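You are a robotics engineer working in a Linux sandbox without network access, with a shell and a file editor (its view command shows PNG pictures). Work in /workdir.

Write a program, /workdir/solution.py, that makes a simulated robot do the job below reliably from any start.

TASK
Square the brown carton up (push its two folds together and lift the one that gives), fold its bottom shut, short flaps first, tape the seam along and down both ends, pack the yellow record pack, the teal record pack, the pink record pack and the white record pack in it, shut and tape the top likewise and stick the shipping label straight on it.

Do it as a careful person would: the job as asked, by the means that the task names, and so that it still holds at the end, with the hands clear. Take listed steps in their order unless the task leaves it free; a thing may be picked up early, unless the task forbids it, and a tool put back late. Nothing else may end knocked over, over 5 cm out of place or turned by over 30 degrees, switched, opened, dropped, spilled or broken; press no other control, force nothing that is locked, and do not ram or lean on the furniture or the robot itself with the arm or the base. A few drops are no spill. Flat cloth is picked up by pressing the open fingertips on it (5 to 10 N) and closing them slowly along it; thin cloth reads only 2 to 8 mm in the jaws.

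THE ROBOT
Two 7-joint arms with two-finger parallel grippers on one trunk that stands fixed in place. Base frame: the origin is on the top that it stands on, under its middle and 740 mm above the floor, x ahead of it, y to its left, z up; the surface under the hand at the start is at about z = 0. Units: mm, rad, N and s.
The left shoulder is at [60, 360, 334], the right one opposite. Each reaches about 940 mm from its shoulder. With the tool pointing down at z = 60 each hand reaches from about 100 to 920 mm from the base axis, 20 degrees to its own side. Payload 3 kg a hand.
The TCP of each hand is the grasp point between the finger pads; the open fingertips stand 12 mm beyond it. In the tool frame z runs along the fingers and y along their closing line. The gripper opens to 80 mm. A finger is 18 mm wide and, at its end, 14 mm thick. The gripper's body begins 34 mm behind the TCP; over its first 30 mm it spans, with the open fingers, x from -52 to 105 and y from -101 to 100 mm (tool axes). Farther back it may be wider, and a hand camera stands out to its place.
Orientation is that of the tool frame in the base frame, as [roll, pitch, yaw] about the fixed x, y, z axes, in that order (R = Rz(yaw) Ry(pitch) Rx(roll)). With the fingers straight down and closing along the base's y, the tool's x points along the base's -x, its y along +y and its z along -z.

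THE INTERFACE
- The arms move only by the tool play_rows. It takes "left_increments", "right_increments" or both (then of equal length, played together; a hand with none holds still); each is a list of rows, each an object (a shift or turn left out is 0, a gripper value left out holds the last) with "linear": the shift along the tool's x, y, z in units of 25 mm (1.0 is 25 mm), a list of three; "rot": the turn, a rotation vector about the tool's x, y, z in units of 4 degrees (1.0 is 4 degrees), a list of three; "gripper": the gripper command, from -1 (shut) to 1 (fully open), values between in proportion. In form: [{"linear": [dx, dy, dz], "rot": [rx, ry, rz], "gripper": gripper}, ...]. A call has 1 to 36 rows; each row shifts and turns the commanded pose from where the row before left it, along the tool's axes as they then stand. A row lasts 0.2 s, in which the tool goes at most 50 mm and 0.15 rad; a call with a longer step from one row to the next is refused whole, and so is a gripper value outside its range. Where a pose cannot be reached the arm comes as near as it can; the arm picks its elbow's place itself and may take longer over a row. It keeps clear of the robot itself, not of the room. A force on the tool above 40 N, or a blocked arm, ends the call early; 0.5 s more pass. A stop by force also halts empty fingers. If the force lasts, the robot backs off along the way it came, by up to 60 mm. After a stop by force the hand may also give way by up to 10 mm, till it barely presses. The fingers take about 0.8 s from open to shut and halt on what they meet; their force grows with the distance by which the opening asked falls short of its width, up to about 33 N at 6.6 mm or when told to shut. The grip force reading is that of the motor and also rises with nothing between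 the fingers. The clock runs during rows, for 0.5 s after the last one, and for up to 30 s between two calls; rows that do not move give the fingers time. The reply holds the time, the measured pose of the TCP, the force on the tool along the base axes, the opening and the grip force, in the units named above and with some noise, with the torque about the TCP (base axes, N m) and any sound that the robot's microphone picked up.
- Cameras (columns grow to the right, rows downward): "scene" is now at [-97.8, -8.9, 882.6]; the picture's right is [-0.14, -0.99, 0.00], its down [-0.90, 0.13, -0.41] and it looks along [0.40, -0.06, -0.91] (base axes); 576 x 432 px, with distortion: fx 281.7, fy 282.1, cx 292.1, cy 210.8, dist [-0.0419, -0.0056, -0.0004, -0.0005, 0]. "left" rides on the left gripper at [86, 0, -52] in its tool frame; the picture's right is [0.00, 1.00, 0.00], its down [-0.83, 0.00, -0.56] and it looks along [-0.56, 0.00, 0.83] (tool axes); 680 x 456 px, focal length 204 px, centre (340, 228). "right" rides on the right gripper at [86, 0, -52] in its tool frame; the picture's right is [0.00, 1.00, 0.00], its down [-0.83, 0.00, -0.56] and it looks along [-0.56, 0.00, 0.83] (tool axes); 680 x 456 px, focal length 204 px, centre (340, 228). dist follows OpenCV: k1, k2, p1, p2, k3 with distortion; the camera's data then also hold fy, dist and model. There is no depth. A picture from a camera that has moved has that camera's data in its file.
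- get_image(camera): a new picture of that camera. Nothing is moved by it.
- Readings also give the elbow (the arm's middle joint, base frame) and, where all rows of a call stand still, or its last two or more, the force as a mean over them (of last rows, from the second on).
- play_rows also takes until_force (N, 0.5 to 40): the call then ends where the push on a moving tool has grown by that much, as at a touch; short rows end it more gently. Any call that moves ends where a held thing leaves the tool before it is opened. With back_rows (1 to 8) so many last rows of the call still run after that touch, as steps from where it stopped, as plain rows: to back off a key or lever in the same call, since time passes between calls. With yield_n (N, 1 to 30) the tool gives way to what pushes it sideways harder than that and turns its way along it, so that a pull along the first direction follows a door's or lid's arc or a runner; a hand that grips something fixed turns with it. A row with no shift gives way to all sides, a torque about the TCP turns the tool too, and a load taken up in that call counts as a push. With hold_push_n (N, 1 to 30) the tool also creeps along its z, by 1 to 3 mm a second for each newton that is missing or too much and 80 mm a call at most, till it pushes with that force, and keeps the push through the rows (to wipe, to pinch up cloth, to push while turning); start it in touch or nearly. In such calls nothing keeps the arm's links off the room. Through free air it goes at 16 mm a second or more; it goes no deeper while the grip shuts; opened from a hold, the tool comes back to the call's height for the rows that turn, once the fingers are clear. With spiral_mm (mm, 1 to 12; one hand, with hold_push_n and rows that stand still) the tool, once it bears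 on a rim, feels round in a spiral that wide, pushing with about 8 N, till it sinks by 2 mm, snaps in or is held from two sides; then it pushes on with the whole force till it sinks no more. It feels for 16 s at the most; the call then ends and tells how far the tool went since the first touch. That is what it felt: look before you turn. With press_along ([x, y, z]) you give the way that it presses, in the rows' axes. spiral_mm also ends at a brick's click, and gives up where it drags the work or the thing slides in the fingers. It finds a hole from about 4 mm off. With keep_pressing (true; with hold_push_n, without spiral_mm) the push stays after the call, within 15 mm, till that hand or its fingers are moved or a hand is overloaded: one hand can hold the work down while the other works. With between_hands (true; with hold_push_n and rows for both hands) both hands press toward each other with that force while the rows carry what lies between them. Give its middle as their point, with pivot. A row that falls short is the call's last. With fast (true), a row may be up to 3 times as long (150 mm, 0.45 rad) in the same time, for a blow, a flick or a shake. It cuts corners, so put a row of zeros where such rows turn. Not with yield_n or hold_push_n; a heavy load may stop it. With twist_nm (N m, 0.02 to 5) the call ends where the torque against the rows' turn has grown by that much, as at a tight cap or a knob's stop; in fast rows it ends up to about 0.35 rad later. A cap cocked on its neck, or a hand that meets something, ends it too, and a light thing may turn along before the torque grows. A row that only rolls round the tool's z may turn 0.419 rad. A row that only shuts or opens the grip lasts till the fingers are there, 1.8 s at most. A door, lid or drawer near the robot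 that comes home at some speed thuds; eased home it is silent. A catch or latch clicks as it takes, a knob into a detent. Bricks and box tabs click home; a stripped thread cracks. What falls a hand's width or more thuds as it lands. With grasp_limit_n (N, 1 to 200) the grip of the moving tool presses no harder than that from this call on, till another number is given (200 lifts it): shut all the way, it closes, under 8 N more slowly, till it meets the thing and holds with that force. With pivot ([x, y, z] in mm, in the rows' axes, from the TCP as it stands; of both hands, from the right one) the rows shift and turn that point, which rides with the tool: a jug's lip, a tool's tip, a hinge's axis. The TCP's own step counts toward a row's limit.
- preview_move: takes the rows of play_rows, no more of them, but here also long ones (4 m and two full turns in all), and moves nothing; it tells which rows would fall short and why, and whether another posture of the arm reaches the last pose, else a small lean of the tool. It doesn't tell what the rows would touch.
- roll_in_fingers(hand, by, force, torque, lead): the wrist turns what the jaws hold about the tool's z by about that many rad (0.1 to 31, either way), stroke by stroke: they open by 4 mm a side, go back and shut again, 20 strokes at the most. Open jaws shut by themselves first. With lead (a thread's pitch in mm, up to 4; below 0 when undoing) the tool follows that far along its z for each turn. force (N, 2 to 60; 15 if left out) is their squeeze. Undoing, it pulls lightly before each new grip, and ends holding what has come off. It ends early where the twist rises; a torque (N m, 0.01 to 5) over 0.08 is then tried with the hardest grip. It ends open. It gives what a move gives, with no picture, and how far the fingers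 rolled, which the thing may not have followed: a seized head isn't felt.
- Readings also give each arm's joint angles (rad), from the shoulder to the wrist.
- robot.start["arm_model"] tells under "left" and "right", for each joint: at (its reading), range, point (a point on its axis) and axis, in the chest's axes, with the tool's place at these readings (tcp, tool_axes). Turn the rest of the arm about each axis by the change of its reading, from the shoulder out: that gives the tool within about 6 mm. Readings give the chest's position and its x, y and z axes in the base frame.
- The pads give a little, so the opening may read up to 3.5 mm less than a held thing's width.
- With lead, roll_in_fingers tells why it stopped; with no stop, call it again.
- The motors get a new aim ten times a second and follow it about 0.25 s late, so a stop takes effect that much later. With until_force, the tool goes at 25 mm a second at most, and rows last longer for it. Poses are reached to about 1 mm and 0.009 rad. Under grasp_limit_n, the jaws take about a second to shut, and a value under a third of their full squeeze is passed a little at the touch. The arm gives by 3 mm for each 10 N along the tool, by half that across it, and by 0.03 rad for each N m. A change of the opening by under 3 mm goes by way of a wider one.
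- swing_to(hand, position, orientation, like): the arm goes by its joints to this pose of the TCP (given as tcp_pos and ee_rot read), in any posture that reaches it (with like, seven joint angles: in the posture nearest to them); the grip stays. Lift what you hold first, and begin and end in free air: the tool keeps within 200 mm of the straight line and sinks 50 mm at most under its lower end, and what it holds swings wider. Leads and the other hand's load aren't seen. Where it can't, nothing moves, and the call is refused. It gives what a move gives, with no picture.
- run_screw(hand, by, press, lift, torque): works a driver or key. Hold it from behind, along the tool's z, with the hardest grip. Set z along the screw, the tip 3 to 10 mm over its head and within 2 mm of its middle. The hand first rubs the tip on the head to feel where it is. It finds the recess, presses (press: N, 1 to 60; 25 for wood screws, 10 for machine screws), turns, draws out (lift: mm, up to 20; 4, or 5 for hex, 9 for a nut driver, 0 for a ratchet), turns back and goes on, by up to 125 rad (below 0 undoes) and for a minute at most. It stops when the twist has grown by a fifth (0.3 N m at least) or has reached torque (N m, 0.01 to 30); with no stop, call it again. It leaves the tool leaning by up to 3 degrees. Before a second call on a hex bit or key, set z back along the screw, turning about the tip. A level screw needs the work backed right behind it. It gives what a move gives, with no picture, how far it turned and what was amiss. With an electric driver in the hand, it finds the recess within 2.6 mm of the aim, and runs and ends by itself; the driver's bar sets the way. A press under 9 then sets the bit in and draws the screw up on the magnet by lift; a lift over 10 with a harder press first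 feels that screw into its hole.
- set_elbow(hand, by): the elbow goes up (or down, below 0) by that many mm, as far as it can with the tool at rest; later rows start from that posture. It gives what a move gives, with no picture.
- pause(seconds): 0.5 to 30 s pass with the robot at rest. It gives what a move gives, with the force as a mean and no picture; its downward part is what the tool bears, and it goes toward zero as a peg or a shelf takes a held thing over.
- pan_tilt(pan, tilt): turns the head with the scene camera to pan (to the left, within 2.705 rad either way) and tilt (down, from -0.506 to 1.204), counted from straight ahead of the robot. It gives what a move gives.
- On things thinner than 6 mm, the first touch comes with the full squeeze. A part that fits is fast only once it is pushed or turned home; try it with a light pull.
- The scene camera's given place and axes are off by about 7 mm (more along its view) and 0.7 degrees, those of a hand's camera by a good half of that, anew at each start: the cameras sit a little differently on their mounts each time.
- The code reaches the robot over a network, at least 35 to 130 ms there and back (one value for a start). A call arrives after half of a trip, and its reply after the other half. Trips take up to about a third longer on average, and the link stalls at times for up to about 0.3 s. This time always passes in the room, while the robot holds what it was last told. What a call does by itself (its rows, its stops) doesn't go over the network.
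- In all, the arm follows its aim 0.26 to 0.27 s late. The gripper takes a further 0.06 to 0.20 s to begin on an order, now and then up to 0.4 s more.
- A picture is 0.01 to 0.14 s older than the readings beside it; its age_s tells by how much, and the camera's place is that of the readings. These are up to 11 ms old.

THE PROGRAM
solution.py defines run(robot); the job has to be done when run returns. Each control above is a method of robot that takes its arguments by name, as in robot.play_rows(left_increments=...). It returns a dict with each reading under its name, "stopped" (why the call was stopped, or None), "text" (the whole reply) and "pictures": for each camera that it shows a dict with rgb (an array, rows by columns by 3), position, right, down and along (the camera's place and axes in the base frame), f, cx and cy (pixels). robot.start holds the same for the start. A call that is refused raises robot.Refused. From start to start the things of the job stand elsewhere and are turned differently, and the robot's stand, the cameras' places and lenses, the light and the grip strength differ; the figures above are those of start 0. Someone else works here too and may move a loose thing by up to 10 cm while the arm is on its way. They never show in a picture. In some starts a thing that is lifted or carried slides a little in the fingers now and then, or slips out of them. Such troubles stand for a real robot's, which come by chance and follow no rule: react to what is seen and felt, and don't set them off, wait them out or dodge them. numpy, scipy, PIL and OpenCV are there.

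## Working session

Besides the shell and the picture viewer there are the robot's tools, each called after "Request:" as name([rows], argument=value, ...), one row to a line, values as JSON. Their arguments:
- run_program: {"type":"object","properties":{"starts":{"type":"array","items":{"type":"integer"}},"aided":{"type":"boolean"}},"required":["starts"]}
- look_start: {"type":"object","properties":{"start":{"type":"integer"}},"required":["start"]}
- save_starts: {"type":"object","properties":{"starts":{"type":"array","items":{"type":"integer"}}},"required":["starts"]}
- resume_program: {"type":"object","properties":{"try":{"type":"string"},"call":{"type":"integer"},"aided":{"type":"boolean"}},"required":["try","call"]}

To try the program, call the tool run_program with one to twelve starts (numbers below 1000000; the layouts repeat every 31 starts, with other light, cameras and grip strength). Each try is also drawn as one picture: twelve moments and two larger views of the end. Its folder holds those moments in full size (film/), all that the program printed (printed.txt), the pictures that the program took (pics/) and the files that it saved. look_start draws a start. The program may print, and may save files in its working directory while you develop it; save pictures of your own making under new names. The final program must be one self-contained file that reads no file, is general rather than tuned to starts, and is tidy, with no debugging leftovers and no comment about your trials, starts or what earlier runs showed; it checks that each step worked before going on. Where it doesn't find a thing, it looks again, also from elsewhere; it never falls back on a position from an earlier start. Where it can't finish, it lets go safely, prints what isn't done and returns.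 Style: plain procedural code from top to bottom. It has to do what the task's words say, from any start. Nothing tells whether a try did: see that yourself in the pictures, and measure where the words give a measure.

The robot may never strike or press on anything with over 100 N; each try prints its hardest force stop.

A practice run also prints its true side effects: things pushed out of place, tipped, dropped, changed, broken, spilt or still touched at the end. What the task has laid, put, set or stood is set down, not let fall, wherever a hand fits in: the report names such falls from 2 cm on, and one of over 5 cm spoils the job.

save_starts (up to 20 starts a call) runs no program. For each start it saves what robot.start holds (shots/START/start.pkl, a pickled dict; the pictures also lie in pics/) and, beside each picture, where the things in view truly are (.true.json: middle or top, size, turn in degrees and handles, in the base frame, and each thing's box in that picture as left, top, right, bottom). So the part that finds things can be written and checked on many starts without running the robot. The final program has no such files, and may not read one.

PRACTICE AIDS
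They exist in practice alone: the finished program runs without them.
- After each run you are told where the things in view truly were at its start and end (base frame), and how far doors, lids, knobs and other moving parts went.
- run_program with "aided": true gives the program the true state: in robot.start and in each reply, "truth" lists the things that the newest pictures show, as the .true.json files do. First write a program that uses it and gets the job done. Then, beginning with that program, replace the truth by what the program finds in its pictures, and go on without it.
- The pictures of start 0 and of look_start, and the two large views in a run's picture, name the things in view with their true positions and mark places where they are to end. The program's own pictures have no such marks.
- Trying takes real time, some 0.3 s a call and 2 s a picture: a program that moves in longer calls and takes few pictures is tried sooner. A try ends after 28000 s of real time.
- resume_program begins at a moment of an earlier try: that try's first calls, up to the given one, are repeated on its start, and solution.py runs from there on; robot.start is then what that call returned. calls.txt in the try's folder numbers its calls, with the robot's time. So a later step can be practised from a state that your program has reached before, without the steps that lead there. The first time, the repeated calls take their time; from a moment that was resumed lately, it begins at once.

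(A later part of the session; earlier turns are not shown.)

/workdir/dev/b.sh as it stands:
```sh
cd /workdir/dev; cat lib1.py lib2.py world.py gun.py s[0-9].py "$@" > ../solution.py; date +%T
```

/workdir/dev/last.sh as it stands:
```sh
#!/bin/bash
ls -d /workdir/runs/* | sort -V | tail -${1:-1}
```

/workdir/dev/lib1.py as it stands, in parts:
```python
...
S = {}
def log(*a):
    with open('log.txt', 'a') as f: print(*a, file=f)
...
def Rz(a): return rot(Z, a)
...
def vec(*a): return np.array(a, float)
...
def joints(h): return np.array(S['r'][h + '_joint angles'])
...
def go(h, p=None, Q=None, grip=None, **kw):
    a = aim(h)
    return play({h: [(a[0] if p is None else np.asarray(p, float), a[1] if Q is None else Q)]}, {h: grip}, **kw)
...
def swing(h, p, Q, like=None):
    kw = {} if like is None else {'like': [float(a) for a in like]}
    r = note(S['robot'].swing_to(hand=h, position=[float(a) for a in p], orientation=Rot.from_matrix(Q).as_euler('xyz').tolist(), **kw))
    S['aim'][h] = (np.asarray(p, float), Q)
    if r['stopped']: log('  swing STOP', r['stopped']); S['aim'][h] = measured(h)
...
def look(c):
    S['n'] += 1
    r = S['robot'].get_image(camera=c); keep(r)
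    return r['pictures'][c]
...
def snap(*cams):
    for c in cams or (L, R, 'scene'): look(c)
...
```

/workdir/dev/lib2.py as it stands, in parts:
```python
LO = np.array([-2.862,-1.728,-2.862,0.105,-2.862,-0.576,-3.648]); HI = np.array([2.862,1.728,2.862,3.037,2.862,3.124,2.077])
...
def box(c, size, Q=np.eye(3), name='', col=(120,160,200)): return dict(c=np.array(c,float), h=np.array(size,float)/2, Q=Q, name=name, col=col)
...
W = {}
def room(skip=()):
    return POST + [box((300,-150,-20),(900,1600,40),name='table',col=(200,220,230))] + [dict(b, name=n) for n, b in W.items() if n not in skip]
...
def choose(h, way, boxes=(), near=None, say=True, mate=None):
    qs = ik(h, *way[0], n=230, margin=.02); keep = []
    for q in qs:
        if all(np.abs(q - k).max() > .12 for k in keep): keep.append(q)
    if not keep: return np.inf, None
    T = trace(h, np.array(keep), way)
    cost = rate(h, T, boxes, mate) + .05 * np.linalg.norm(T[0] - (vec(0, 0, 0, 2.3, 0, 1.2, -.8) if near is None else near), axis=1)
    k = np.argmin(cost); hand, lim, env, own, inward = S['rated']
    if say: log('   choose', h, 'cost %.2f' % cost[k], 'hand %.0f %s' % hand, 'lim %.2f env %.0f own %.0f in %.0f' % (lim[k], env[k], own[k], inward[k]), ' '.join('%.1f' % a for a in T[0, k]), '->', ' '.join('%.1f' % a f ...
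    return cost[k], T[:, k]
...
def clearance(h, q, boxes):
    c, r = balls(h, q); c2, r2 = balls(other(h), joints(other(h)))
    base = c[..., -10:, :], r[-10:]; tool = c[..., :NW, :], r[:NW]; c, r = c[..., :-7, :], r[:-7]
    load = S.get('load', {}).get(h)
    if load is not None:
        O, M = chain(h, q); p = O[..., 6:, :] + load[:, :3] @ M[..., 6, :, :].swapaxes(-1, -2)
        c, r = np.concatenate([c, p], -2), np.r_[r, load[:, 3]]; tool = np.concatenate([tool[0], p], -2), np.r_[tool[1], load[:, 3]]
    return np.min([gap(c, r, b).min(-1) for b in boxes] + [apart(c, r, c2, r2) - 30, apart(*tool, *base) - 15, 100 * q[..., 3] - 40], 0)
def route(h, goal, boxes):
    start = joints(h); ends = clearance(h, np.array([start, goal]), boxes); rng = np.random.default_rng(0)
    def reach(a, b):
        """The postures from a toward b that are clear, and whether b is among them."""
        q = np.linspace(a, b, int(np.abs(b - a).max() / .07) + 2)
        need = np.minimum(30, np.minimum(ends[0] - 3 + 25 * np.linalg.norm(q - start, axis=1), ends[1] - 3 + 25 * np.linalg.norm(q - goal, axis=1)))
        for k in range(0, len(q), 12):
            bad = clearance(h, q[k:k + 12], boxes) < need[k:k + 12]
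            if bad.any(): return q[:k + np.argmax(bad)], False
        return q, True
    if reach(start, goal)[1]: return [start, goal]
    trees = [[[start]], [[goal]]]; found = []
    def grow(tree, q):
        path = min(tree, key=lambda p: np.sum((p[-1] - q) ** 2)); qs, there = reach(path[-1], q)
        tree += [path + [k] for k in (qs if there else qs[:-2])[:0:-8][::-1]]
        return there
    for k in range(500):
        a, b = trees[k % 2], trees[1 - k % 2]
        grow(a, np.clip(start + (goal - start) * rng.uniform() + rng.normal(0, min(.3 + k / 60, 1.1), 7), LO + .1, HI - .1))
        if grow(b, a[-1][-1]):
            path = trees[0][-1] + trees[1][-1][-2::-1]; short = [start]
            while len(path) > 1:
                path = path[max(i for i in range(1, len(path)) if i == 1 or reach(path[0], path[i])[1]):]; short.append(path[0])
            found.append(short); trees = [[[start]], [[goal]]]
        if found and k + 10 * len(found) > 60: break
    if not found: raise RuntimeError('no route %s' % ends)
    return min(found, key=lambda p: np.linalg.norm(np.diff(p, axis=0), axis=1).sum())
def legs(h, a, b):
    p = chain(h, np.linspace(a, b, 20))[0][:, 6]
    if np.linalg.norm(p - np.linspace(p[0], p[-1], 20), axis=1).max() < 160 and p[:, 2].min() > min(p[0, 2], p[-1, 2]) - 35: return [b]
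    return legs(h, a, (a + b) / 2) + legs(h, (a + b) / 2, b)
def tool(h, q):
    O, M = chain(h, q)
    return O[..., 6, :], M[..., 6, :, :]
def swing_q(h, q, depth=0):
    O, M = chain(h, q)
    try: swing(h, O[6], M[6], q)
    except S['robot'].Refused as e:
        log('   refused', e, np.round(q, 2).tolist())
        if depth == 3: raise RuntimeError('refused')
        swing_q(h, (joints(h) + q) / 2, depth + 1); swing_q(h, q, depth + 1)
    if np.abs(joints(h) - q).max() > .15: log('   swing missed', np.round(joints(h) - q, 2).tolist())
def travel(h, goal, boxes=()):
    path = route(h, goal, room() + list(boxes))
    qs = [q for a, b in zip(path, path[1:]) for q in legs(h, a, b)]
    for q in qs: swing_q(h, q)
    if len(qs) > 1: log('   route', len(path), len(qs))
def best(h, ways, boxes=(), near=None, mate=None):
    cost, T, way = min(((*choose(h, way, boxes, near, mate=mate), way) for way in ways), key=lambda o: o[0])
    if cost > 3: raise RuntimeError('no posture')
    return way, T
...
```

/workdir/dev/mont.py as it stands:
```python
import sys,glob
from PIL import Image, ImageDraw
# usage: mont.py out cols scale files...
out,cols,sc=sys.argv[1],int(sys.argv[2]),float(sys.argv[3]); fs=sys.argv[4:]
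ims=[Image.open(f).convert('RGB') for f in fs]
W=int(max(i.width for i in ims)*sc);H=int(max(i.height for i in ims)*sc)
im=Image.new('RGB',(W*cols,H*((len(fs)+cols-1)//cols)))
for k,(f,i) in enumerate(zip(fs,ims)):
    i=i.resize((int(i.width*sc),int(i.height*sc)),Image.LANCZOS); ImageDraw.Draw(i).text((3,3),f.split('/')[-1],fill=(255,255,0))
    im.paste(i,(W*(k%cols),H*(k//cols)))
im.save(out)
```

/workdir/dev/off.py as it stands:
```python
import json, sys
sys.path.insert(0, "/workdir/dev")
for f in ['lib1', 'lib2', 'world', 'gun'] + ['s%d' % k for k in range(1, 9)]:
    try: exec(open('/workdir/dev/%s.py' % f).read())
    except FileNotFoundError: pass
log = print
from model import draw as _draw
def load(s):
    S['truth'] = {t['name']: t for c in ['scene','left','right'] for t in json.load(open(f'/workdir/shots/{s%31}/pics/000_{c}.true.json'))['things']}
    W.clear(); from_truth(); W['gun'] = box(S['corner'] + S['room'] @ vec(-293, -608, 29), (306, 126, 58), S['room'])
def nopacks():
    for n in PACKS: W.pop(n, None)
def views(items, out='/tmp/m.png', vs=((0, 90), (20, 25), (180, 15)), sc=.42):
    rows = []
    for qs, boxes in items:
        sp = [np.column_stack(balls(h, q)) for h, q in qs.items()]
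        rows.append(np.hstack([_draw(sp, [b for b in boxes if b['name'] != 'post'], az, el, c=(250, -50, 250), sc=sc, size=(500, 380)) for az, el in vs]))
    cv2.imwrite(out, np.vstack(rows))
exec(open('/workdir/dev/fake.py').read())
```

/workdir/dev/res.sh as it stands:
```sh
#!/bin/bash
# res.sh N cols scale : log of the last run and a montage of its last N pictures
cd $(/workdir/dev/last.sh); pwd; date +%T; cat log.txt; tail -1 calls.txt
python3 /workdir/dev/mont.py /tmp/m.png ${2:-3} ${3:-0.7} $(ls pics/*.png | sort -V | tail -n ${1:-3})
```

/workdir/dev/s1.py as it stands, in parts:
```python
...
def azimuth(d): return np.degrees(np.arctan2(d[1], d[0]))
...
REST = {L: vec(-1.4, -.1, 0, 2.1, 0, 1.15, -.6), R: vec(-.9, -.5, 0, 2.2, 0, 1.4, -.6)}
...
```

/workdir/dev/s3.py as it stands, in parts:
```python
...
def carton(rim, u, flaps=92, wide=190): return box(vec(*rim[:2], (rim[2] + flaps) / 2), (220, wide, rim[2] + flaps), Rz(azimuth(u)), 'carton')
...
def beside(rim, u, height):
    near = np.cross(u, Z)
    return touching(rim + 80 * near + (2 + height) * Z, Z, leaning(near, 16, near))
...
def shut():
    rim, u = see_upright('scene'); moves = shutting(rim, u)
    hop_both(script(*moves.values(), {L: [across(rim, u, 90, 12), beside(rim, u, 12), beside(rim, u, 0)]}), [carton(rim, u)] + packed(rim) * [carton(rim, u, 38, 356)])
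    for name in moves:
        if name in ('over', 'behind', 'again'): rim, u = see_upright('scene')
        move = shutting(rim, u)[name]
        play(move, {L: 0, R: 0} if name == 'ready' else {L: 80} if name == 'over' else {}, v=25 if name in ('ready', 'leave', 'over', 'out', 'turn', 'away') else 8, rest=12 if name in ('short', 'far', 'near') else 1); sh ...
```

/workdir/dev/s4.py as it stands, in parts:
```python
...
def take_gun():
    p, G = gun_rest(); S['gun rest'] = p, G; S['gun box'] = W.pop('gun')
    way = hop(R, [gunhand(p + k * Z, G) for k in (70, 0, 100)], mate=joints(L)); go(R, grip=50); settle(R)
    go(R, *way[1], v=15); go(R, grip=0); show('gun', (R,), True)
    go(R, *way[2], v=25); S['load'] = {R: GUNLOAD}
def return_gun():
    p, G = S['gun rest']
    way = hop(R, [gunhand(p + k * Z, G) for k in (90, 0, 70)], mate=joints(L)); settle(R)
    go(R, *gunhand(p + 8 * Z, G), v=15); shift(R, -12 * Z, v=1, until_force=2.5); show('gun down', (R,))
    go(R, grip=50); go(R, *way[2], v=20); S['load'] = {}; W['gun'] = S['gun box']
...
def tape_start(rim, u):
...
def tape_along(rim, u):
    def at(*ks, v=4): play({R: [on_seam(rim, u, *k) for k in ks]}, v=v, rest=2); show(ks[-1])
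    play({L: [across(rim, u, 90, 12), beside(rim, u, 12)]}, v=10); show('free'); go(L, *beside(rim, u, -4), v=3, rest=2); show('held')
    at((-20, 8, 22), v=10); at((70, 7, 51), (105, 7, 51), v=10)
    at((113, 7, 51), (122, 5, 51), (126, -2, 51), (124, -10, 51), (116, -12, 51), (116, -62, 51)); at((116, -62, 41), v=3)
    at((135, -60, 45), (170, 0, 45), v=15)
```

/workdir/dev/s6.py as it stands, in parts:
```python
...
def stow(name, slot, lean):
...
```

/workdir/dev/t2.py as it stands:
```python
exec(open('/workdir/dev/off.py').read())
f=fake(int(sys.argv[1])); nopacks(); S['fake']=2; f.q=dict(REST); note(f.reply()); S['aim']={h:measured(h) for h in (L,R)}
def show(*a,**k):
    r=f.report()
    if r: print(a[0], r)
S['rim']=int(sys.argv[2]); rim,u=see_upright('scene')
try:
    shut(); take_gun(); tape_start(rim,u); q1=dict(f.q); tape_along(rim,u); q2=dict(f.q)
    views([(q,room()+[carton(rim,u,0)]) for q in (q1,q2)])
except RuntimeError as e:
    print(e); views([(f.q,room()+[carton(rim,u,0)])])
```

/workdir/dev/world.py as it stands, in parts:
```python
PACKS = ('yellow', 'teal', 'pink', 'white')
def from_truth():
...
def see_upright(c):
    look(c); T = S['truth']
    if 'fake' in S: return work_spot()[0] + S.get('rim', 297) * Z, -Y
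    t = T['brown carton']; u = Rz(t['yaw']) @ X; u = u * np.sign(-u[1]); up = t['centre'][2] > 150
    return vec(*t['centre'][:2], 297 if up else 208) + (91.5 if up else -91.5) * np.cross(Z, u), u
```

```bash
cd /workdir/dev; cat > r25.py <<'EOF'
def resume25(n, packs=True):
    S['n'] += n
    look('scene'); from_truth()
    for n, (x, y, a) in dict(white=(512,-750,90), pink=(452,-750,90), teal=(392,-750,90), yellow=(513,-609,0)).items(): W[n] = box((x, y, 92), (184, 32, 184), Rz(a))
    W['gun'] = box((158, -598, 29), (306, 126, 58), Rz(-2))
    if not packs:
        for n in PACKS: W.pop(n)
EOF
cat >> s4.py <<'EOF'
def tape():
    rim, u = see_upright('scene'); log(rim, azimuth(u))
    W['carton'] = carton(rim, u, 2); take_gun(); del W['carton']; S['gun'] = 1
    tape_start(rim, u); tape_along(rim, u)
    go(L, *beside(rim - 60 * u, u, 70))
    W['carton'] = carton(rim, u, 2); travel(L, REST[L]); snap('scene'); return_gun(); del W['carton']; S['gun'] = 0
EOF
cat > e1.py <<'EOF'
def main(robot):
    resume25(292, False); shut(); snap()
    if min(S['truth']['brown carton %s top flap' % k]['now'] for k in ('front', 'back')) < 87: return
    tape(); snap('scene')
EOF
./b.sh r25.py e1.py
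```

```text
15:43:33
```

Request:
resume_program(try="050_start25", call=292, aided=true)

```text
start 25: the program ran to its end; ended at 603 s after 11 calls; force stops 2, the hardest at 50 N; side effects: ds carton right top is still touched; ds pack is still touched; picture: runs/051_start25/film.png
truly, at the start (base frame, mm): yellow record pack middle [139.0, 155.0, 92.0], turned -88.0 degrees; brown carton inside top [117.0, -90.0, 94.0], turned -90.0 degrees; teal record pack middle [219.0, 159.0, 92.0], turned -91.0 degrees; pink record pack middle [299.0, 155.0, 92.0], turned -90.0 degrees; white record pack middle [379.0, 159.0, 92.0], turned -92.0 degrees; shipping label middle [324.0, -470.0, 75.0], turned -90.0 degrees; leaflet middle [540.0, -180.0, 133.0], turned -90.0 degrees; brown carton back top flap middle [363.0, -270.0, 12.0], turned to 0.0 degrees (shut 90.0, open 0.0); brown carton front top flap middle [363.0, -90.0, 2.0], turned to 0.0 degrees (shut 90.0, open 0.0); brown carton left top flap middle [359.0, -75.0, 9.0], turned to 0.0 degrees (shut 90.0, open 0.0); label feeder middle [350.0, -470.0, 38.0], turned -90.0 degrees; brown carton back wall middle [214.0, -270.0, 12.0], turned to 178.0 degrees (shut 90.0, open 0.0)
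truly, at the end (base frame, mm): brown carton middle [404.0, 52.0, 105.0], turned -90.0 degrees; pink record pack middle [282.0, 58.0, 96.0], turned -90.0 degrees; white record pack middle [308.0, 52.0, 278.0], turned -89.0 degrees; shipping label middle [324.0, -470.0, 75.0], turned -90.0 degrees; brown carton right top flap middle [312.0, -54.0, 250.0], turned to 1.6 degrees (shut 90.0, open 0.0); brown carton left top flap middle [312.0, 157.0, 250.0], turned to 1.3 degrees (shut 90.0, open 0.0); brown carton right wall middle [312.0, -56.0, 105.0], turned to 89.5 degrees (shut 90.0, open 0.0); brown carton left wall middle [312.0, 158.0, 105.0], turned to 89.5 degrees (shut 90.0, open 0.0); brown carton back top flap middle [178.0, 51.0, 225.0], turned to -68.4 degrees (shut 90.0, open 0.0); brown carton front top flap middle [446.0, 52.0, 225.0], turned to -68.7 degrees (shut 90.0, open 0.0); brown carton back wall middle [220.0, 51.0, 105.0], turned to 90.5 degrees (shut 90.0, open 0.0); brown carton right bottom flap middle [311.0, -10.0, 5.0], turned to 89.7 degrees (shut 90.0, open 0.0); leaflet middle [543.0, -179.0, 133.0], turned -91.0 degrees
truly, parts that move: brown carton back top flap turns from 90 (shut) to 0 (open) degrees: 0 at the start, -68.8 to 0 on the way, -68.4 at the end; brown carton front top flap turns from 90 (shut) to 0 (open) degrees: 0 at the start, -68.9 to 0 on the way, -68.7 at the end; brown carton left top flap turns from 90 (shut) to 0 (open) degrees: 0 at the start, 0 to 1.3 on the way, 1.3 at the end; brown carton back wall turns from 90 (shut) to 0 (open) degrees: 178 at the start, 90.5 to 178 on the way, 90.5 at the end; brown carton right top flap turns from 90 (shut) to 0 (open) degrees: -0 at the start, -0 to 2.2 on the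 way, 1.6 at the end; brown carton left wall turns from 90 (shut) to 0 (open) degrees: 89.5 at the start, 89.5 to 89.5 on the way, 89.5 at the end; brown carton right wall turns from 90 (shut) to 0 (open) degrees: 89.5 at the start, 89.5 to 89.5 on the way, 89.5 at the end; brown carton front bottom flap turns from 90 (shut) to 0 (open) degrees: 90 at the start, 90 to 90 on the way, 90 at the end
```

```bash
cd /workdir/dev; ./res.sh 10 5 0.55
```

```text
/workdir/runs/051_start25
15:46:48
   pair cost 0.32 (0.17 0.04) gap 22 [ 0.5 -0.7 -0.5  2.9  0.4  1.2 -0.6] [ 0.3 -0.5  0.1  2.8  0.9  1.2 -0.7]
   route 2 2
   route 3 2
#299 ready t=601 bT=-68 bw=90 fT=-69 lw=90 rB=90 rw=90
    l [305 190 272] e[-0.3 0.2 -0.2] F[1.3 2. 0.8] w0 r [305 -85 272] e[-0.2 0.3 0.7] F[0.1 -0.6 -0.3] w0
  #300 STOP stopped in row 5 (right hand): the force on the tool passed its limit at 49 N (the readings are from after the stop); the commanded pose is now the measured one
#300 stop t=602 rT=2
    l [306 179 274] e[0. 0. 0.] F[-0.3 3.7 1.2] w0 q 0.69 -0.61 -0.49 2.85 0.60 1.13 -0.65 r [307 -75 273] e[0. 0. 0.] F[1.8 -1.6 0.3] w0 q 0.38 -0.41 0.15 2.73 1.04 1.14 -0.74
ABORT stop
303 602.9 s get_image
```

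View /tmp/m.png

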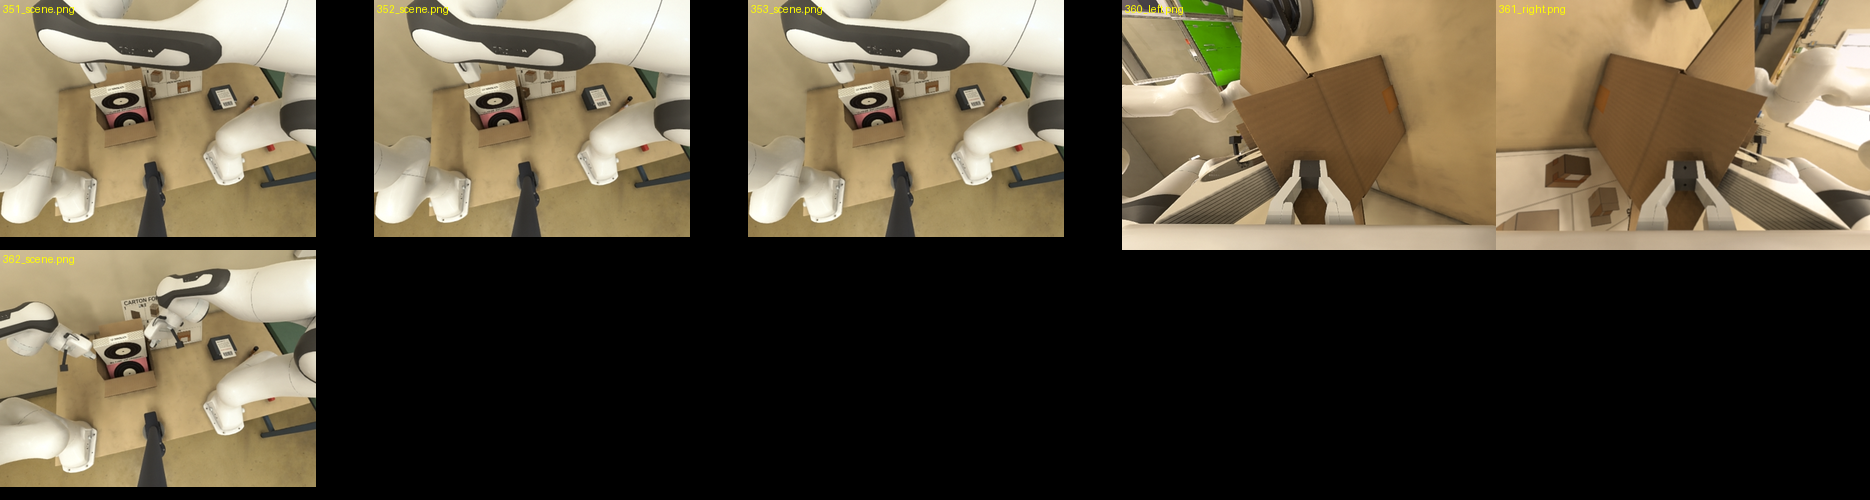

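```bash
cd /workdir/runs/051_start25; ls . film pics | head -60; sed -n '265,293p' calls.txt | tr '\n' ';'; echo; sed -n '265,293p' ../050_start25/calls.txt | tr '\n' ';'
```

```text
.:
calls.txt
film
film.png
log.txt
pics
printed.txt
solution.py

film:
00_462s.png
01_487s.png
02_513s.png
03_513s.png
04_541s.png
05_570s.png
06_587s.png
07_587s.png
08_588s.png
09_588s.png
10_603s.png
11_603s.png

pics:
351_scene.json
351_scene.png
352_scene.json
352_scene.png
353_scene.json
353_scene.png
360_left.json
360_left.png
361_right.json
361_right.png
362_scene.json
362_scene.png
265 537.5 s swing_to;266 537.6 s get_image;267 538.8 s play_rows;268 539.9 s play_rows;269 541.1 s play_rows;270 547.7 s play_rows;271 552.1 s play_rows;272 554.5 s play_rows;273 555.9 s play_rows;274 557.8 s play_rows;275 559.0 s play_rows;276 559.1 s get_image;277 559.2 s get_image;278 562.7 s swing_to;279 565.4 s swing_to;280 568.1 s swing_to;281 568.2 s get_image;282 569.5 s play_rows;283 570.5 s play_rows;284 572.2 s play_rows;285 577.9 s play_rows;286 580.6 s play_rows;287 581.9 s play_rows;288 584.0 s play_rows;289 585.8 s play_rows;290 587.0 s play_rows;291 587.2 s get_image;292 587.3 s get_image;293 587.4 s get_image;
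265 537.5 s swing_to;266 537.6 s get_image;267 538.8 s play_rows;268 539.9 s play_rows;269 541.1 s play_rows;270 547.7 s play_rows;271 552.1 s play_rows;272 554.5 s play_rows;273 556.0 s play_rows;274 557.8 s play_rows;275 559.0 s play_rows;276 559.1 s get_image;277 559.3 s get_image;278 563.4 s swing_to;279 566.8 s swing_to;280 569.7 s swing_to;281 569.8 s get_image;282 571.0 s play_rows;283 572.0 s play_rows;284 573.3 s play_rows;285 579.1 s play_rows;286 583.3 s play_rows;287 585.8 s play_rows;288 587.4 s play_rows;289 589.2 s play_rows;290 590.5 s play_rows;291 590.6 s get_image;292 590.7 s get_image;
```

View /workdir/runs/051_start25/film.png

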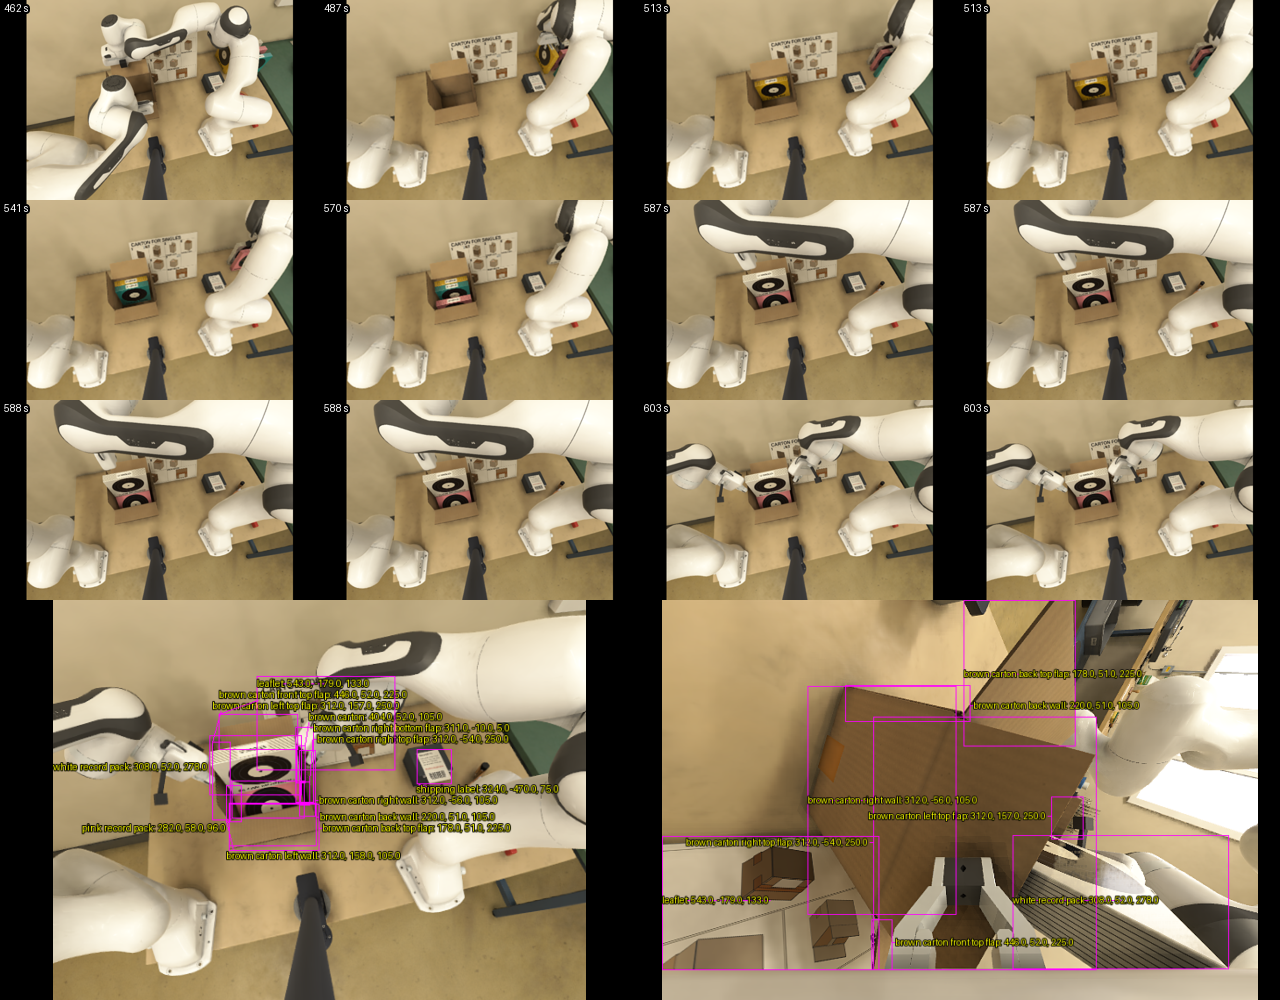

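```bash
cd /workdir/dev
python3 - <<'EOF'
s=open('lib2.py').read()
a=s.index("def route(");b=s.index("def legs(")
s=s[:a]+'''def route(h, goal, boxes, seed=0):
    start = joints(h); ends = clearance(h, np.array([start, goal]), boxes); rng = np.random.default_rng(seed)
    def reach(a, b):
        """The postures from a toward b that are clear, and whether b is among them."""
        q = np.linspace(a, b, int(np.abs(b - a).max() / .07) + 2)
        need = np.minimum(35, np.minimum(ends[0] - 3 + 25 * np.linalg.norm(q - start, axis=1), ends[1] - 3 + 25 * np.linalg.norm(q - goal, axis=1)))
        for k in range(0, len(q), 12):
            bad = clearance(h, q[k:k + 12], boxes) < need[k:k + 12]
            if bad.any(): return q[:k + np.argmax(bad)], False
        return q, True
    if reach(start, goal)[1]: return [start, goal]
    def tightened(path):
        for share in (1, .5, .3):
            for k in range(1, len(path) - 1):
                for pull in np.eye(7):
                    q = path[k] + share * pull * ((path[k - 1] + path[k + 1]) / 2 - path[k])
                    if reach(q, path[k - 1])[1] and reach(q, path[k + 1])[1]: path[k] = q
        return shortened(path)
    def shortened(path):
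        short = [start]
        while len(path) > 1:
            path = path[next(i for i in range(len(path) - 1, 0, -1) if i == 1 or reach(path[0], path[i])[1]):]; short.append(path[0])
        return short
    trees = [[[start]], [[goal]]]; found = []
    def grow(tree, q):
        path = min(tree, key=lambda p: np.sum((p[-1] - q) ** 2)); qs, there = reach(path[-1], q)
        tree += [path + [k] for k in (qs if there else qs[:-2])[:0:-8][::-1]]
        return there
    for k in range(500):
        a, b = trees[k % 2], trees[1 - k % 2]
        grow(a, np.clip(start + (goal - start) * rng.uniform() + rng.normal(0, min(.3 + k / 60, 1.1), 7), LO + .2, HI - .2))
        if grow(b, a[-1][-1]):
            found.append(shortened(trees[0][-1] + trees[1][-1][-2::-1])); trees = [[[start]], [[goal]]]
        if found and k + 10 * len(found) > 50: break
    if not found: raise RuntimeError('no route %s' % ends)
    return tightened(min(found, key=lambda p: np.linalg.norm(np.diff(p, axis=0), axis=1).sum()))
'''+s[b:]
a=s.index("def swing_q(");b=s.index("def best(")
s=s[:a]+'''def swing_q(h, q, depth=0):
    try: swing(h, *tool(h, q), q)
    except S['robot'].Refused as e:
        log('   refused', e, np.round(joints(h), 2).tolist(), np.round(q, 2).tolist())
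        return depth < 2 and swing_q(h, (joints(h) + q) / 2, depth + 1) and swing_q(h, q, depth + 1)
    if np.abs(joints(h) - q).max() > .15: log('   swing missed', np.round(q, 2).tolist(), np.round(joints(h) - q, 2).tolist())
    return np.abs(joints(h) - q).max() < .25
def travel(h, goal, boxes=()):
    for attempt in range(6):
        path = route(h, goal, room() + list(boxes), attempt)
        qs = [q for a, b in zip(path, path[1:]) for q in legs(h, a, b)]
        if len(qs) > 2: log('   route', len(path), len(qs))
        if all(swing_q(h, q) for q in qs): return
    raise RuntimeError('cannot travel')
'''+s[b:]
s=s.replace("+ .05 * np.linalg.norm(T[0] - (vec(0, 0, 0, 2.3, 0, 1.2, -.8) if near is None else near), axis=1)","+ .03 * np.linalg.norm(T[0] - vec(0, 0, 0, 2.3, 0, 1.2, -.8), axis=1) + .02 * np.linalg.norm(T[0] - joints(h), axis=1)")
open('lib2.py','w').write(s)
EOF
export OMP_NUM_THREADS=1; time python3 t2.py 25 208 | grep -v lim
cat > e1.py <<'EOF'
def main(robot):
    resume25(277)
    for n in PACKS[:3]: W.pop(n); S['truth'].pop(n + ' record pack', 0)
    S['truth'].pop('white record pack', 0)
    stow('white', -17.5, 0)
    for n in PACKS: W.pop(n, 0); log(S['truth'].pop(n + ' record pack', 0))
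    shut(); snap()
    if min(S['truth']['brown carton %s top flap' % k]['now'] for k in ('front', 'back')) < 87: return
    tape(); snap('scene')
EOF
./b.sh r25.py e1.py
```

```text
   pair cost 0.31 (0.16 0.04) gap 22 [ 0.5 -0.7 -0.4  2.9  0.4  1.3 -0.6] [ 0.3 -0.5  0.1  2.8  0.8  1.2 -0.7]
   stroke 0.09467438171809558 66.12797490160295 [-1.2  1.   2.   2.  -0.3  1.9 -2.1]
   route 3 5
15:47:36
real	0m7.927s
user	0m6.830s
sys	0m0.468s
```

Request:
resume_program(try="050_start25", call=277, aided=true)

```text
start 25: the program ran to its end; ended at 769 s after 87 calls; force stops 0; side effects: none; picture: runs/052_start25/film.png
truly, at the start (base frame, mm): yellow record pack middle [139.0, 155.0, 92.0], turned -88.0 degrees; brown carton inside top [117.0, -90.0, 94.0], turned -90.0 degrees; teal record pack middle [219.0, 159.0, 92.0], turned -91.0 degrees; pink record pack middle [299.0, 155.0, 92.0], turned -90.0 degrees; white record pack middle [379.0, 159.0, 92.0], turned -92.0 degrees; shipping label middle [324.0, -470.0, 75.0], turned -90.0 degrees; leaflet middle [540.0, -180.0, 133.0], turned -90.0 degrees; brown carton back top flap middle [363.0, -270.0, 12.0], turned to 0.0 degrees (shut 90.0, open 0.0); brown carton front top flap middle [363.0, -90.0, 2.0], turned to 0.0 degrees (shut 90.0, open 0.0); brown carton left top flap middle [359.0, -75.0, 9.0], turned to 0.0 degrees (shut 90.0, open 0.0); label feeder middle [350.0, -470.0, 38.0], turned -90.0 degrees; brown carton back wall middle [214.0, -270.0, 12.0], turned to 178.0 degrees (shut 90.0, open 0.0)
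truly, at the end (base frame, mm): yellow record pack middle [304.0, 10.0, 99.0], turned -125.0 degrees; teal record pack middle [277.0, 29.0, 99.0], turned 55.0 degrees; white record pack middle [231.0, 61.0, 99.0], turned 54.0 degrees; shipping label middle [324.0, -470.0, 75.0], turned -90.0 degrees; red tape gun middle [146.0, -818.0, 27.0], turned 86.0 degrees; label feeder middle [350.0, -470.0, 38.0], turned -90.0 degrees
truly, parts that move: brown carton back top flap turns from 90 (shut) to 0 (open) degrees: 0 at the start, -68.8 to 90.3 on the way, 36.4 at the end; brown carton front top flap turns from 90 (shut) to 0 (open) degrees: 0 at the start, -68.9 to 90.3 on the way, 36.3 at the end; brown carton left top flap turns from 90 (shut) to 0 (open) degrees: 0 at the start, 0 to 91.7 on the way, 86.3 at the end; brown carton back wall turns from 90 (shut) to 0 (open) degrees: 178 at the start, 90.1 to 178 on the way, 90.1 at the end; brown carton right top flap turns from 90 (shut) to 0 (open) degrees: -0 at the start, -0 to 91.1 on the way, 86.3 at the end; brown carton left wall turns from 90 (shut) to 0 (open) degrees: 89.5 at the start, 89.5 to 89.9 on the way, 89.9 at the end; brown carton right wall turns from 90 (shut) to 0 (open) degrees: 89.5 at the start, 89.5 to 89.9 on the way, 89.9 at the end; brown carton front bottom flap turns from 90 (shut) to 0 (open) degrees: 90 at the start, 90 to 90 on the way, 90 at the end
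```

```bash
cd /workdir/dev; ./res.sh 10 5 0.55
```

```text
/workdir/runs/052_start25
15:54:34
   choose right cost 0.10 hand 18 wall lim 0.66 env 73 own 247 in 82 -0.5 0.2 -0.2 1.9 0.1 1.1 0.8 -> 0.5 0.1 0.6 2.4 -0.1 0.8 -0.4
   choose right cost 0.10 hand 18 wall lim 0.62 env 66 own 233 in 80 -0.1 0.2 -0.6 2.0 0.0 0.9 -2.3 -> 0.3 0.1 0.8 2.4 -0.1 0.8 -0.4
   route 3 3
#286 grip white t=570 
    r [511 -758 176] e[-0.6 -0.5 -0.7] F[0.2 -0.1 0.1] w32
#287 over t=577 bT=-68 bw=90 lw=90 rw=90
    r [296 63 499] e[1.5 1. -0.6] F[0.4 -0.3 -5.2] w32 q 0.51 -0.21 0.50 1.83 0.06 1.57 -0.57
#288 in t=581 rB=90
    r [295 63 192] e[-0.3 0.7 -0.5] F[0. -0.2 -4.7] w32
#289 down t=584 
    r [295 62 184] e[-0.1 0.2 -0.1] F[0.4 1.2 -6.3] w32
#290 open t=585 
    r [295 62 184] e[-0.1 0.2 -0.2] F[0. -0. -1.1] w38
{'name': 'yellow record pack', 'centre': [384.0, 57.0, 99.0], 'size': [184.0, 32.0, 184.0], 'yaw': -90.0, 'tilt': 0, 'foot_top_z': [7.0, 191.0]}
{'name': 'teal record pack', 'centre': [351.0, 57.0, 99.0], 'size': [184.0, 32.0, 184.0], 'yaw': 90.0, 'tilt': 0, 'foot_top_z': [7.0, 191.0]}
{'name': 'pink record pack', 'centre': [240.0, 58.0, 99.0], 'size': [184.0, 32.0, 184.0], 'yaw': -90.0, 'tilt': 0, 'foot_top_z': [7.0, 191.0]}
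{'name': 'white record pack', 'centre': [294.0, 55.0, 99.0], 'size': [184.0, 32.0, 184.0], 'yaw': 90.0, 'tilt': 0, 'foot_top_z': [7.0, 191.0]}
   pair cost 0.32 (0.17 0.04) gap 22 [ 0.5 -0.7 -0.5  2.9  0.4  1.2 -0.6] [ 0.3 -0.5  0.1  2.8  0.9  1.2 -0.7]
#299 ready t=602 bB=90 fT=-69 lB=90
    l [305 189 271] e[-0.2 -0.5 -0.6] F[-1.4 0.1 -0.2] w0 r [305 -85 273] e[0. 0.5 0.8] F[0.3 0.7 0.3] w0
#300 short t=608 lT=92 rT=90
    l [306 115 222] e[0.9 1.2 0.5] F[-1. 3.6 4.9] w0 r [306 -11 223] e[0.6 -1. 1.6] F[-2. -3.7 4.3] w0
#301 leave t=610 lT=50 rT=50
    l [304 188 316] e[-1. 0.3 -1. ] F[-0.3 0.1 0.8] w0 r [305 -85 316] e[0.2 -1.2 -0.9] F[-0.1 0.1 0.6] w0
  #303 moved brown carton [402  61 105] -89.0
#303 over t=615 fB=90 lT=52
    l [248 52 275] e[0.4 -0.1 0.2] F[0.3 -0.9 0.1] w80 r [477 -40 198] e[-0.1 -1.5 -0.9] F[2. -5.7 0.4] w0
#304 hold t=618 lT=90 rT=91
    l [248 52 219] e[0.2 -0.3 1.2] F[-1.1 0. 6.3] w80
#306 far t=629 fT=90
    r [344 -38 223] e[0.3 -0.7 1.9] F[0.1 -0.3 8. ] w0
#307 spring t=632 fT=35
    r [386 -39 284] e[0.7 -1.5 -0.2] F[0.5 0. 0.9] w0
#308 out t=635 fT=27 lT=86 rT=84
    l [111 72 339] e[0.8 0.2 -0.7] F[-0.7 0.2 0.3] w80 r [441 -27 193] e[0.7 0. -0.8] F[0.5 0. 0. ] w0
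#310 behind t=639 
    l [111 76 228] e[0. -0.3 -1.6] F[-0.2 -0.4 0.3] w80 r [426 -19 193] e[2. -1. -0.9] F[-0.9 0.7 0.4] w0
  #311 moved brown carton [411  59 105] -91.0
#312 near t=651 bT=90 fT=23 lT=90 rT=90
    l [280 78 224] e[0.8 -1. 4.4] F[-1.9 0.7 12.7] w80
#313 turn t=655 bT=25 lT=84 rT=85
    l [253 59 323] e[1. -0.1 -1.2] F[-0.2 -0.8 0.3] w80 r [442 -18 254] e[2.8 -0.1 -0.4] F[0.8 0.2 -0.4] w0
#315 again t=660 fT=90 lT=90 rT=90
    r [352 -38 223] e[2. 0.2 2.7] F[-1. 1.5 13. ] w0
#316 both t=665 bT=90
    l [318 72 224] e[-0.7 -0.6 3.4] F[-2.3 2.5 13.4] w80
#317 away t=667 
    r [380 -110 294] e[1.2 -0.6 0.2] F[-0.3 0.4 0.4] w0
[317.6  59.2 208. ] -92.0
   choose right cost 0.33 hand 50 table lim 0.07 env 139 own 81 in -79 0.1 -0.8 -1.8 2.6 2.6 -0.4 -1.2 -> -0.0 -0.8 -1.7 2.7 2.7 -0.5 -1.2
#327 gun t=677 
    r [116 -613 35] e[-0.8 0.3 -0.8] F[0.7 -0.2 2.4] w22 q 0.30 -0.85 -2.03 2.63 2.36 -0.29 -1.04
   stroke 0.1244209726287902 64.16502493950043 [-1.2  1.   2.   2.  -0.2  1.8 -2.1]
   route 5 5
  swing STOP stopped (right hand): the held thing left the tool; the commanded pose is now the measured one
   swing missed [-0.83, -0.43, -0.48, 2.56, 1.37, 1.06, -1.67] [0.35, -0.16, -0.53, 0.06, 0.6, -0.75, 0.32]
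   route 5 5
#336 lead t=700 
    l [318 72 226] e[-0.4 -0.9 5. ] F[-0.5 1. 5.2] w80 r [331 237 336] e[0.3 0.6 2.1] F[0.2 0.5 0.5] w0
#337 (-122, -60, 2) t=702 
    l [318 72 226] e[-0.4 -0.9 5. ] F[-1.3 0.6 5.7] w80 r [331 209 335] e[0.9 0.4 0.8] F[-0.1 -0.1 -0.1] w0
#338 (-110, -60, 2) t=704 
    l [318 72 226] e[-0.4 -0.9 5. ] F[-1.4 1.1 5.6] w80 r [329 197 334] e[-0.3 0.9 0.3] F[-0. 0.3 0. ] w0
#339 (-110, -3, 2) t=708 
    l [318 72 226] e[-0.4 -0.9 5. ] F[-1. 0.8 5.2] w80 r [329 195 392] e[-0.1 -1.1 0.8] F[0.1 -0.2 0.1] w0
#340 corner t=711 
    l [318 72 226] e[-0.4 -0.9 5. ] F[-1. 0.1 5.5] w80 r [328 184 406] e[-0.4 0.3 1.4] F[0. 0.2 0.1] w0
#341 (-88, 9, 0) t=712 
    l [318 72 226] e[-0.4 -0.9 5. ] F[-1. 0.6 5.2] w80 r [329 181 403] e[0.2 -0.2 1.2] F[-0.1 -0.2 -0.2] w0
  #342 moved brown carton [327  -5 105] -122.0
#342 free t=715 bT=69 fT=79
    l [236 61 242] e[1.8 -1.4 6.1] F[5.1 1.1 5.9] w80 r [329 181 403] e[0.3 -0.2 1.3] F[0.7 -0.5 0. ] w0
#343 held t=718 bT=77 fT=86
    l [236 59 232] e[1.9 -3. 12.5] F[6.6 -7. 23.2] w80 r [329 181 403] e[0.2 -0.3 1.3] F[0.2 0.1 0.1] w0
#344 (-20, 8, 22) t=721 bT=81
    l [236 60 229] e[1.5 -2.6 9.3] F[5.6 -6.9 20.5] w80 r [324 42 402] e[0.5 0.4 1.4] F[0.2 -0.5 0.2] w0
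#345 (105, 7, 51) t=727 bT=87 fT=89
    l [236 60 226] e[1.3 -2. 6. ] F[4.5 -3.1 6.1] w80 r [317 -168 360] e[0. -1.4 1. ] F[0.3 -0.5 0.1] w0
#346 (116, -62, 51) t=733 
    l [236 60 226] e[1.3 -1.9 5.9] F[4.1 -3.3 6.4] w80 r [315 -178 291] e[-1.1 0.1 1.4] F[-0.2 -0.2 -0.3] w0
#347 (116, -62, 41) t=736 
    l [236 60 226] e[1.2 -1.9 5.9] F[3.9 -3. 6. ] w80 r [318 -151 309] e[0.4 0.1 0.6] F[-0.4 0.4 0.1] w0
#348 (170, 0, 45) t=739 
    l [236 60 226] e[1.2 -1.9 5.9] F[3.6 -3. 6.4] w80 r [315 -217 364] e[0.1 -0.7 0.8] F[0.2 0.2 0.7] w0
  #349 moved brown carton [318  -5 105] -125.0
   choose right cost 0.30 hand 50 table lim 0.11 env 135 own 88 in -87 0.0 -0.8 -1.7 2.6 2.7 -0.5 -1.3 -> 0.1 -0.8 -1.8 2.6 2.7 -0.4 -1.3
   route 4 6
#361 gun down t=766 gun [ 138 -793   29] y83 t180
    r [117 -613 33] e[0.9 0.2 0.7] F[0.2 0.9 0.3] w0
364 769.4 s get_image
```

View /tmp/m.png

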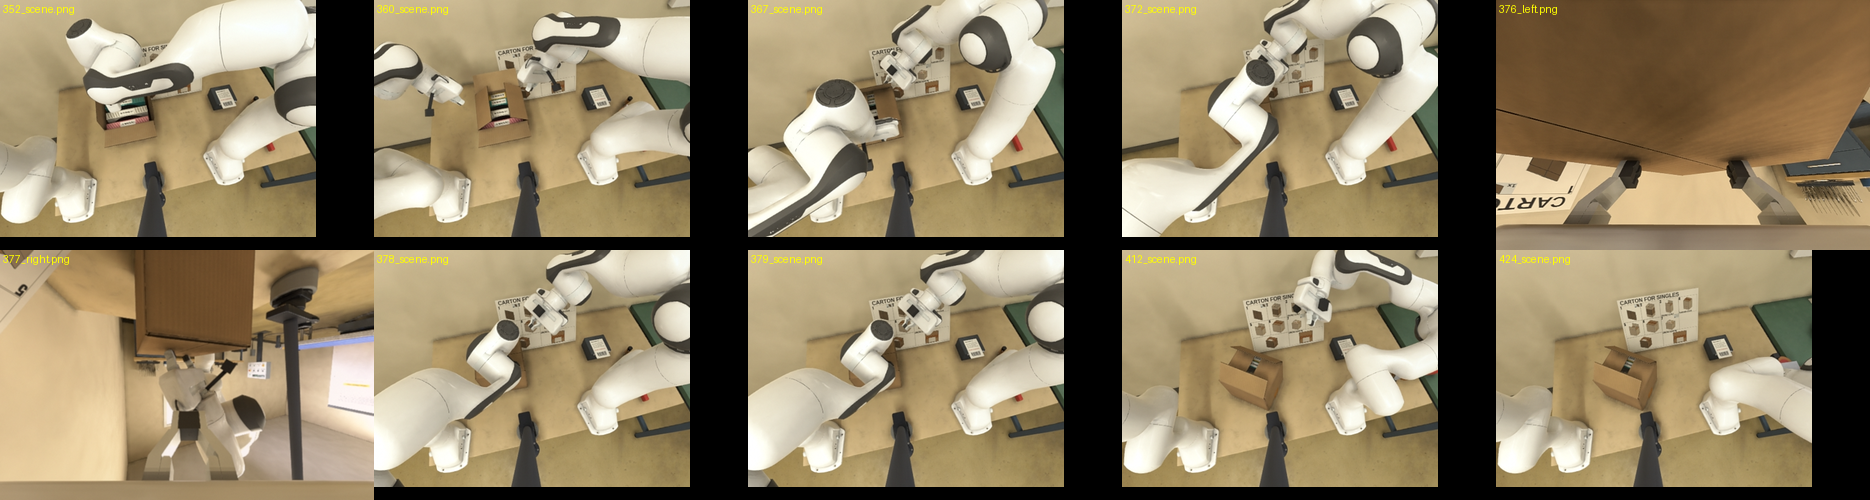

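```bash
cd /workdir/runs/052_start25; ls film; cat printed.txt | head; sed -n '322,336p' calls.txt | tr '\n' ';'; python3 /workdir/dev/mont.py /tmp/m.png 4 0.8 film/*.png
```

```text
00_462s.png
01_513s.png
02_541s.png
03_559s.png
04_559s.png
05_610s.png
06_635s.png
07_667s.png
08_667s.png
09_744s.png
10_748s.png
11_769s.png
322 669.3 s swing_to;323 671.6 s swing_to;324 673.0 s play_rows;325 673.9 s play_rows;326 675.5 s play_rows;327 676.8 s play_rows;328 678.2 s play_rows;329 682.1 s swing_to;330 682.9 s swing_to;331 685.7 s swing_to;332 687.5 s swing_to;333 690.2 s swing_to;334 693.0 s swing_to;335 695.0 s swing_to;336 699.6 s play_rows;
```

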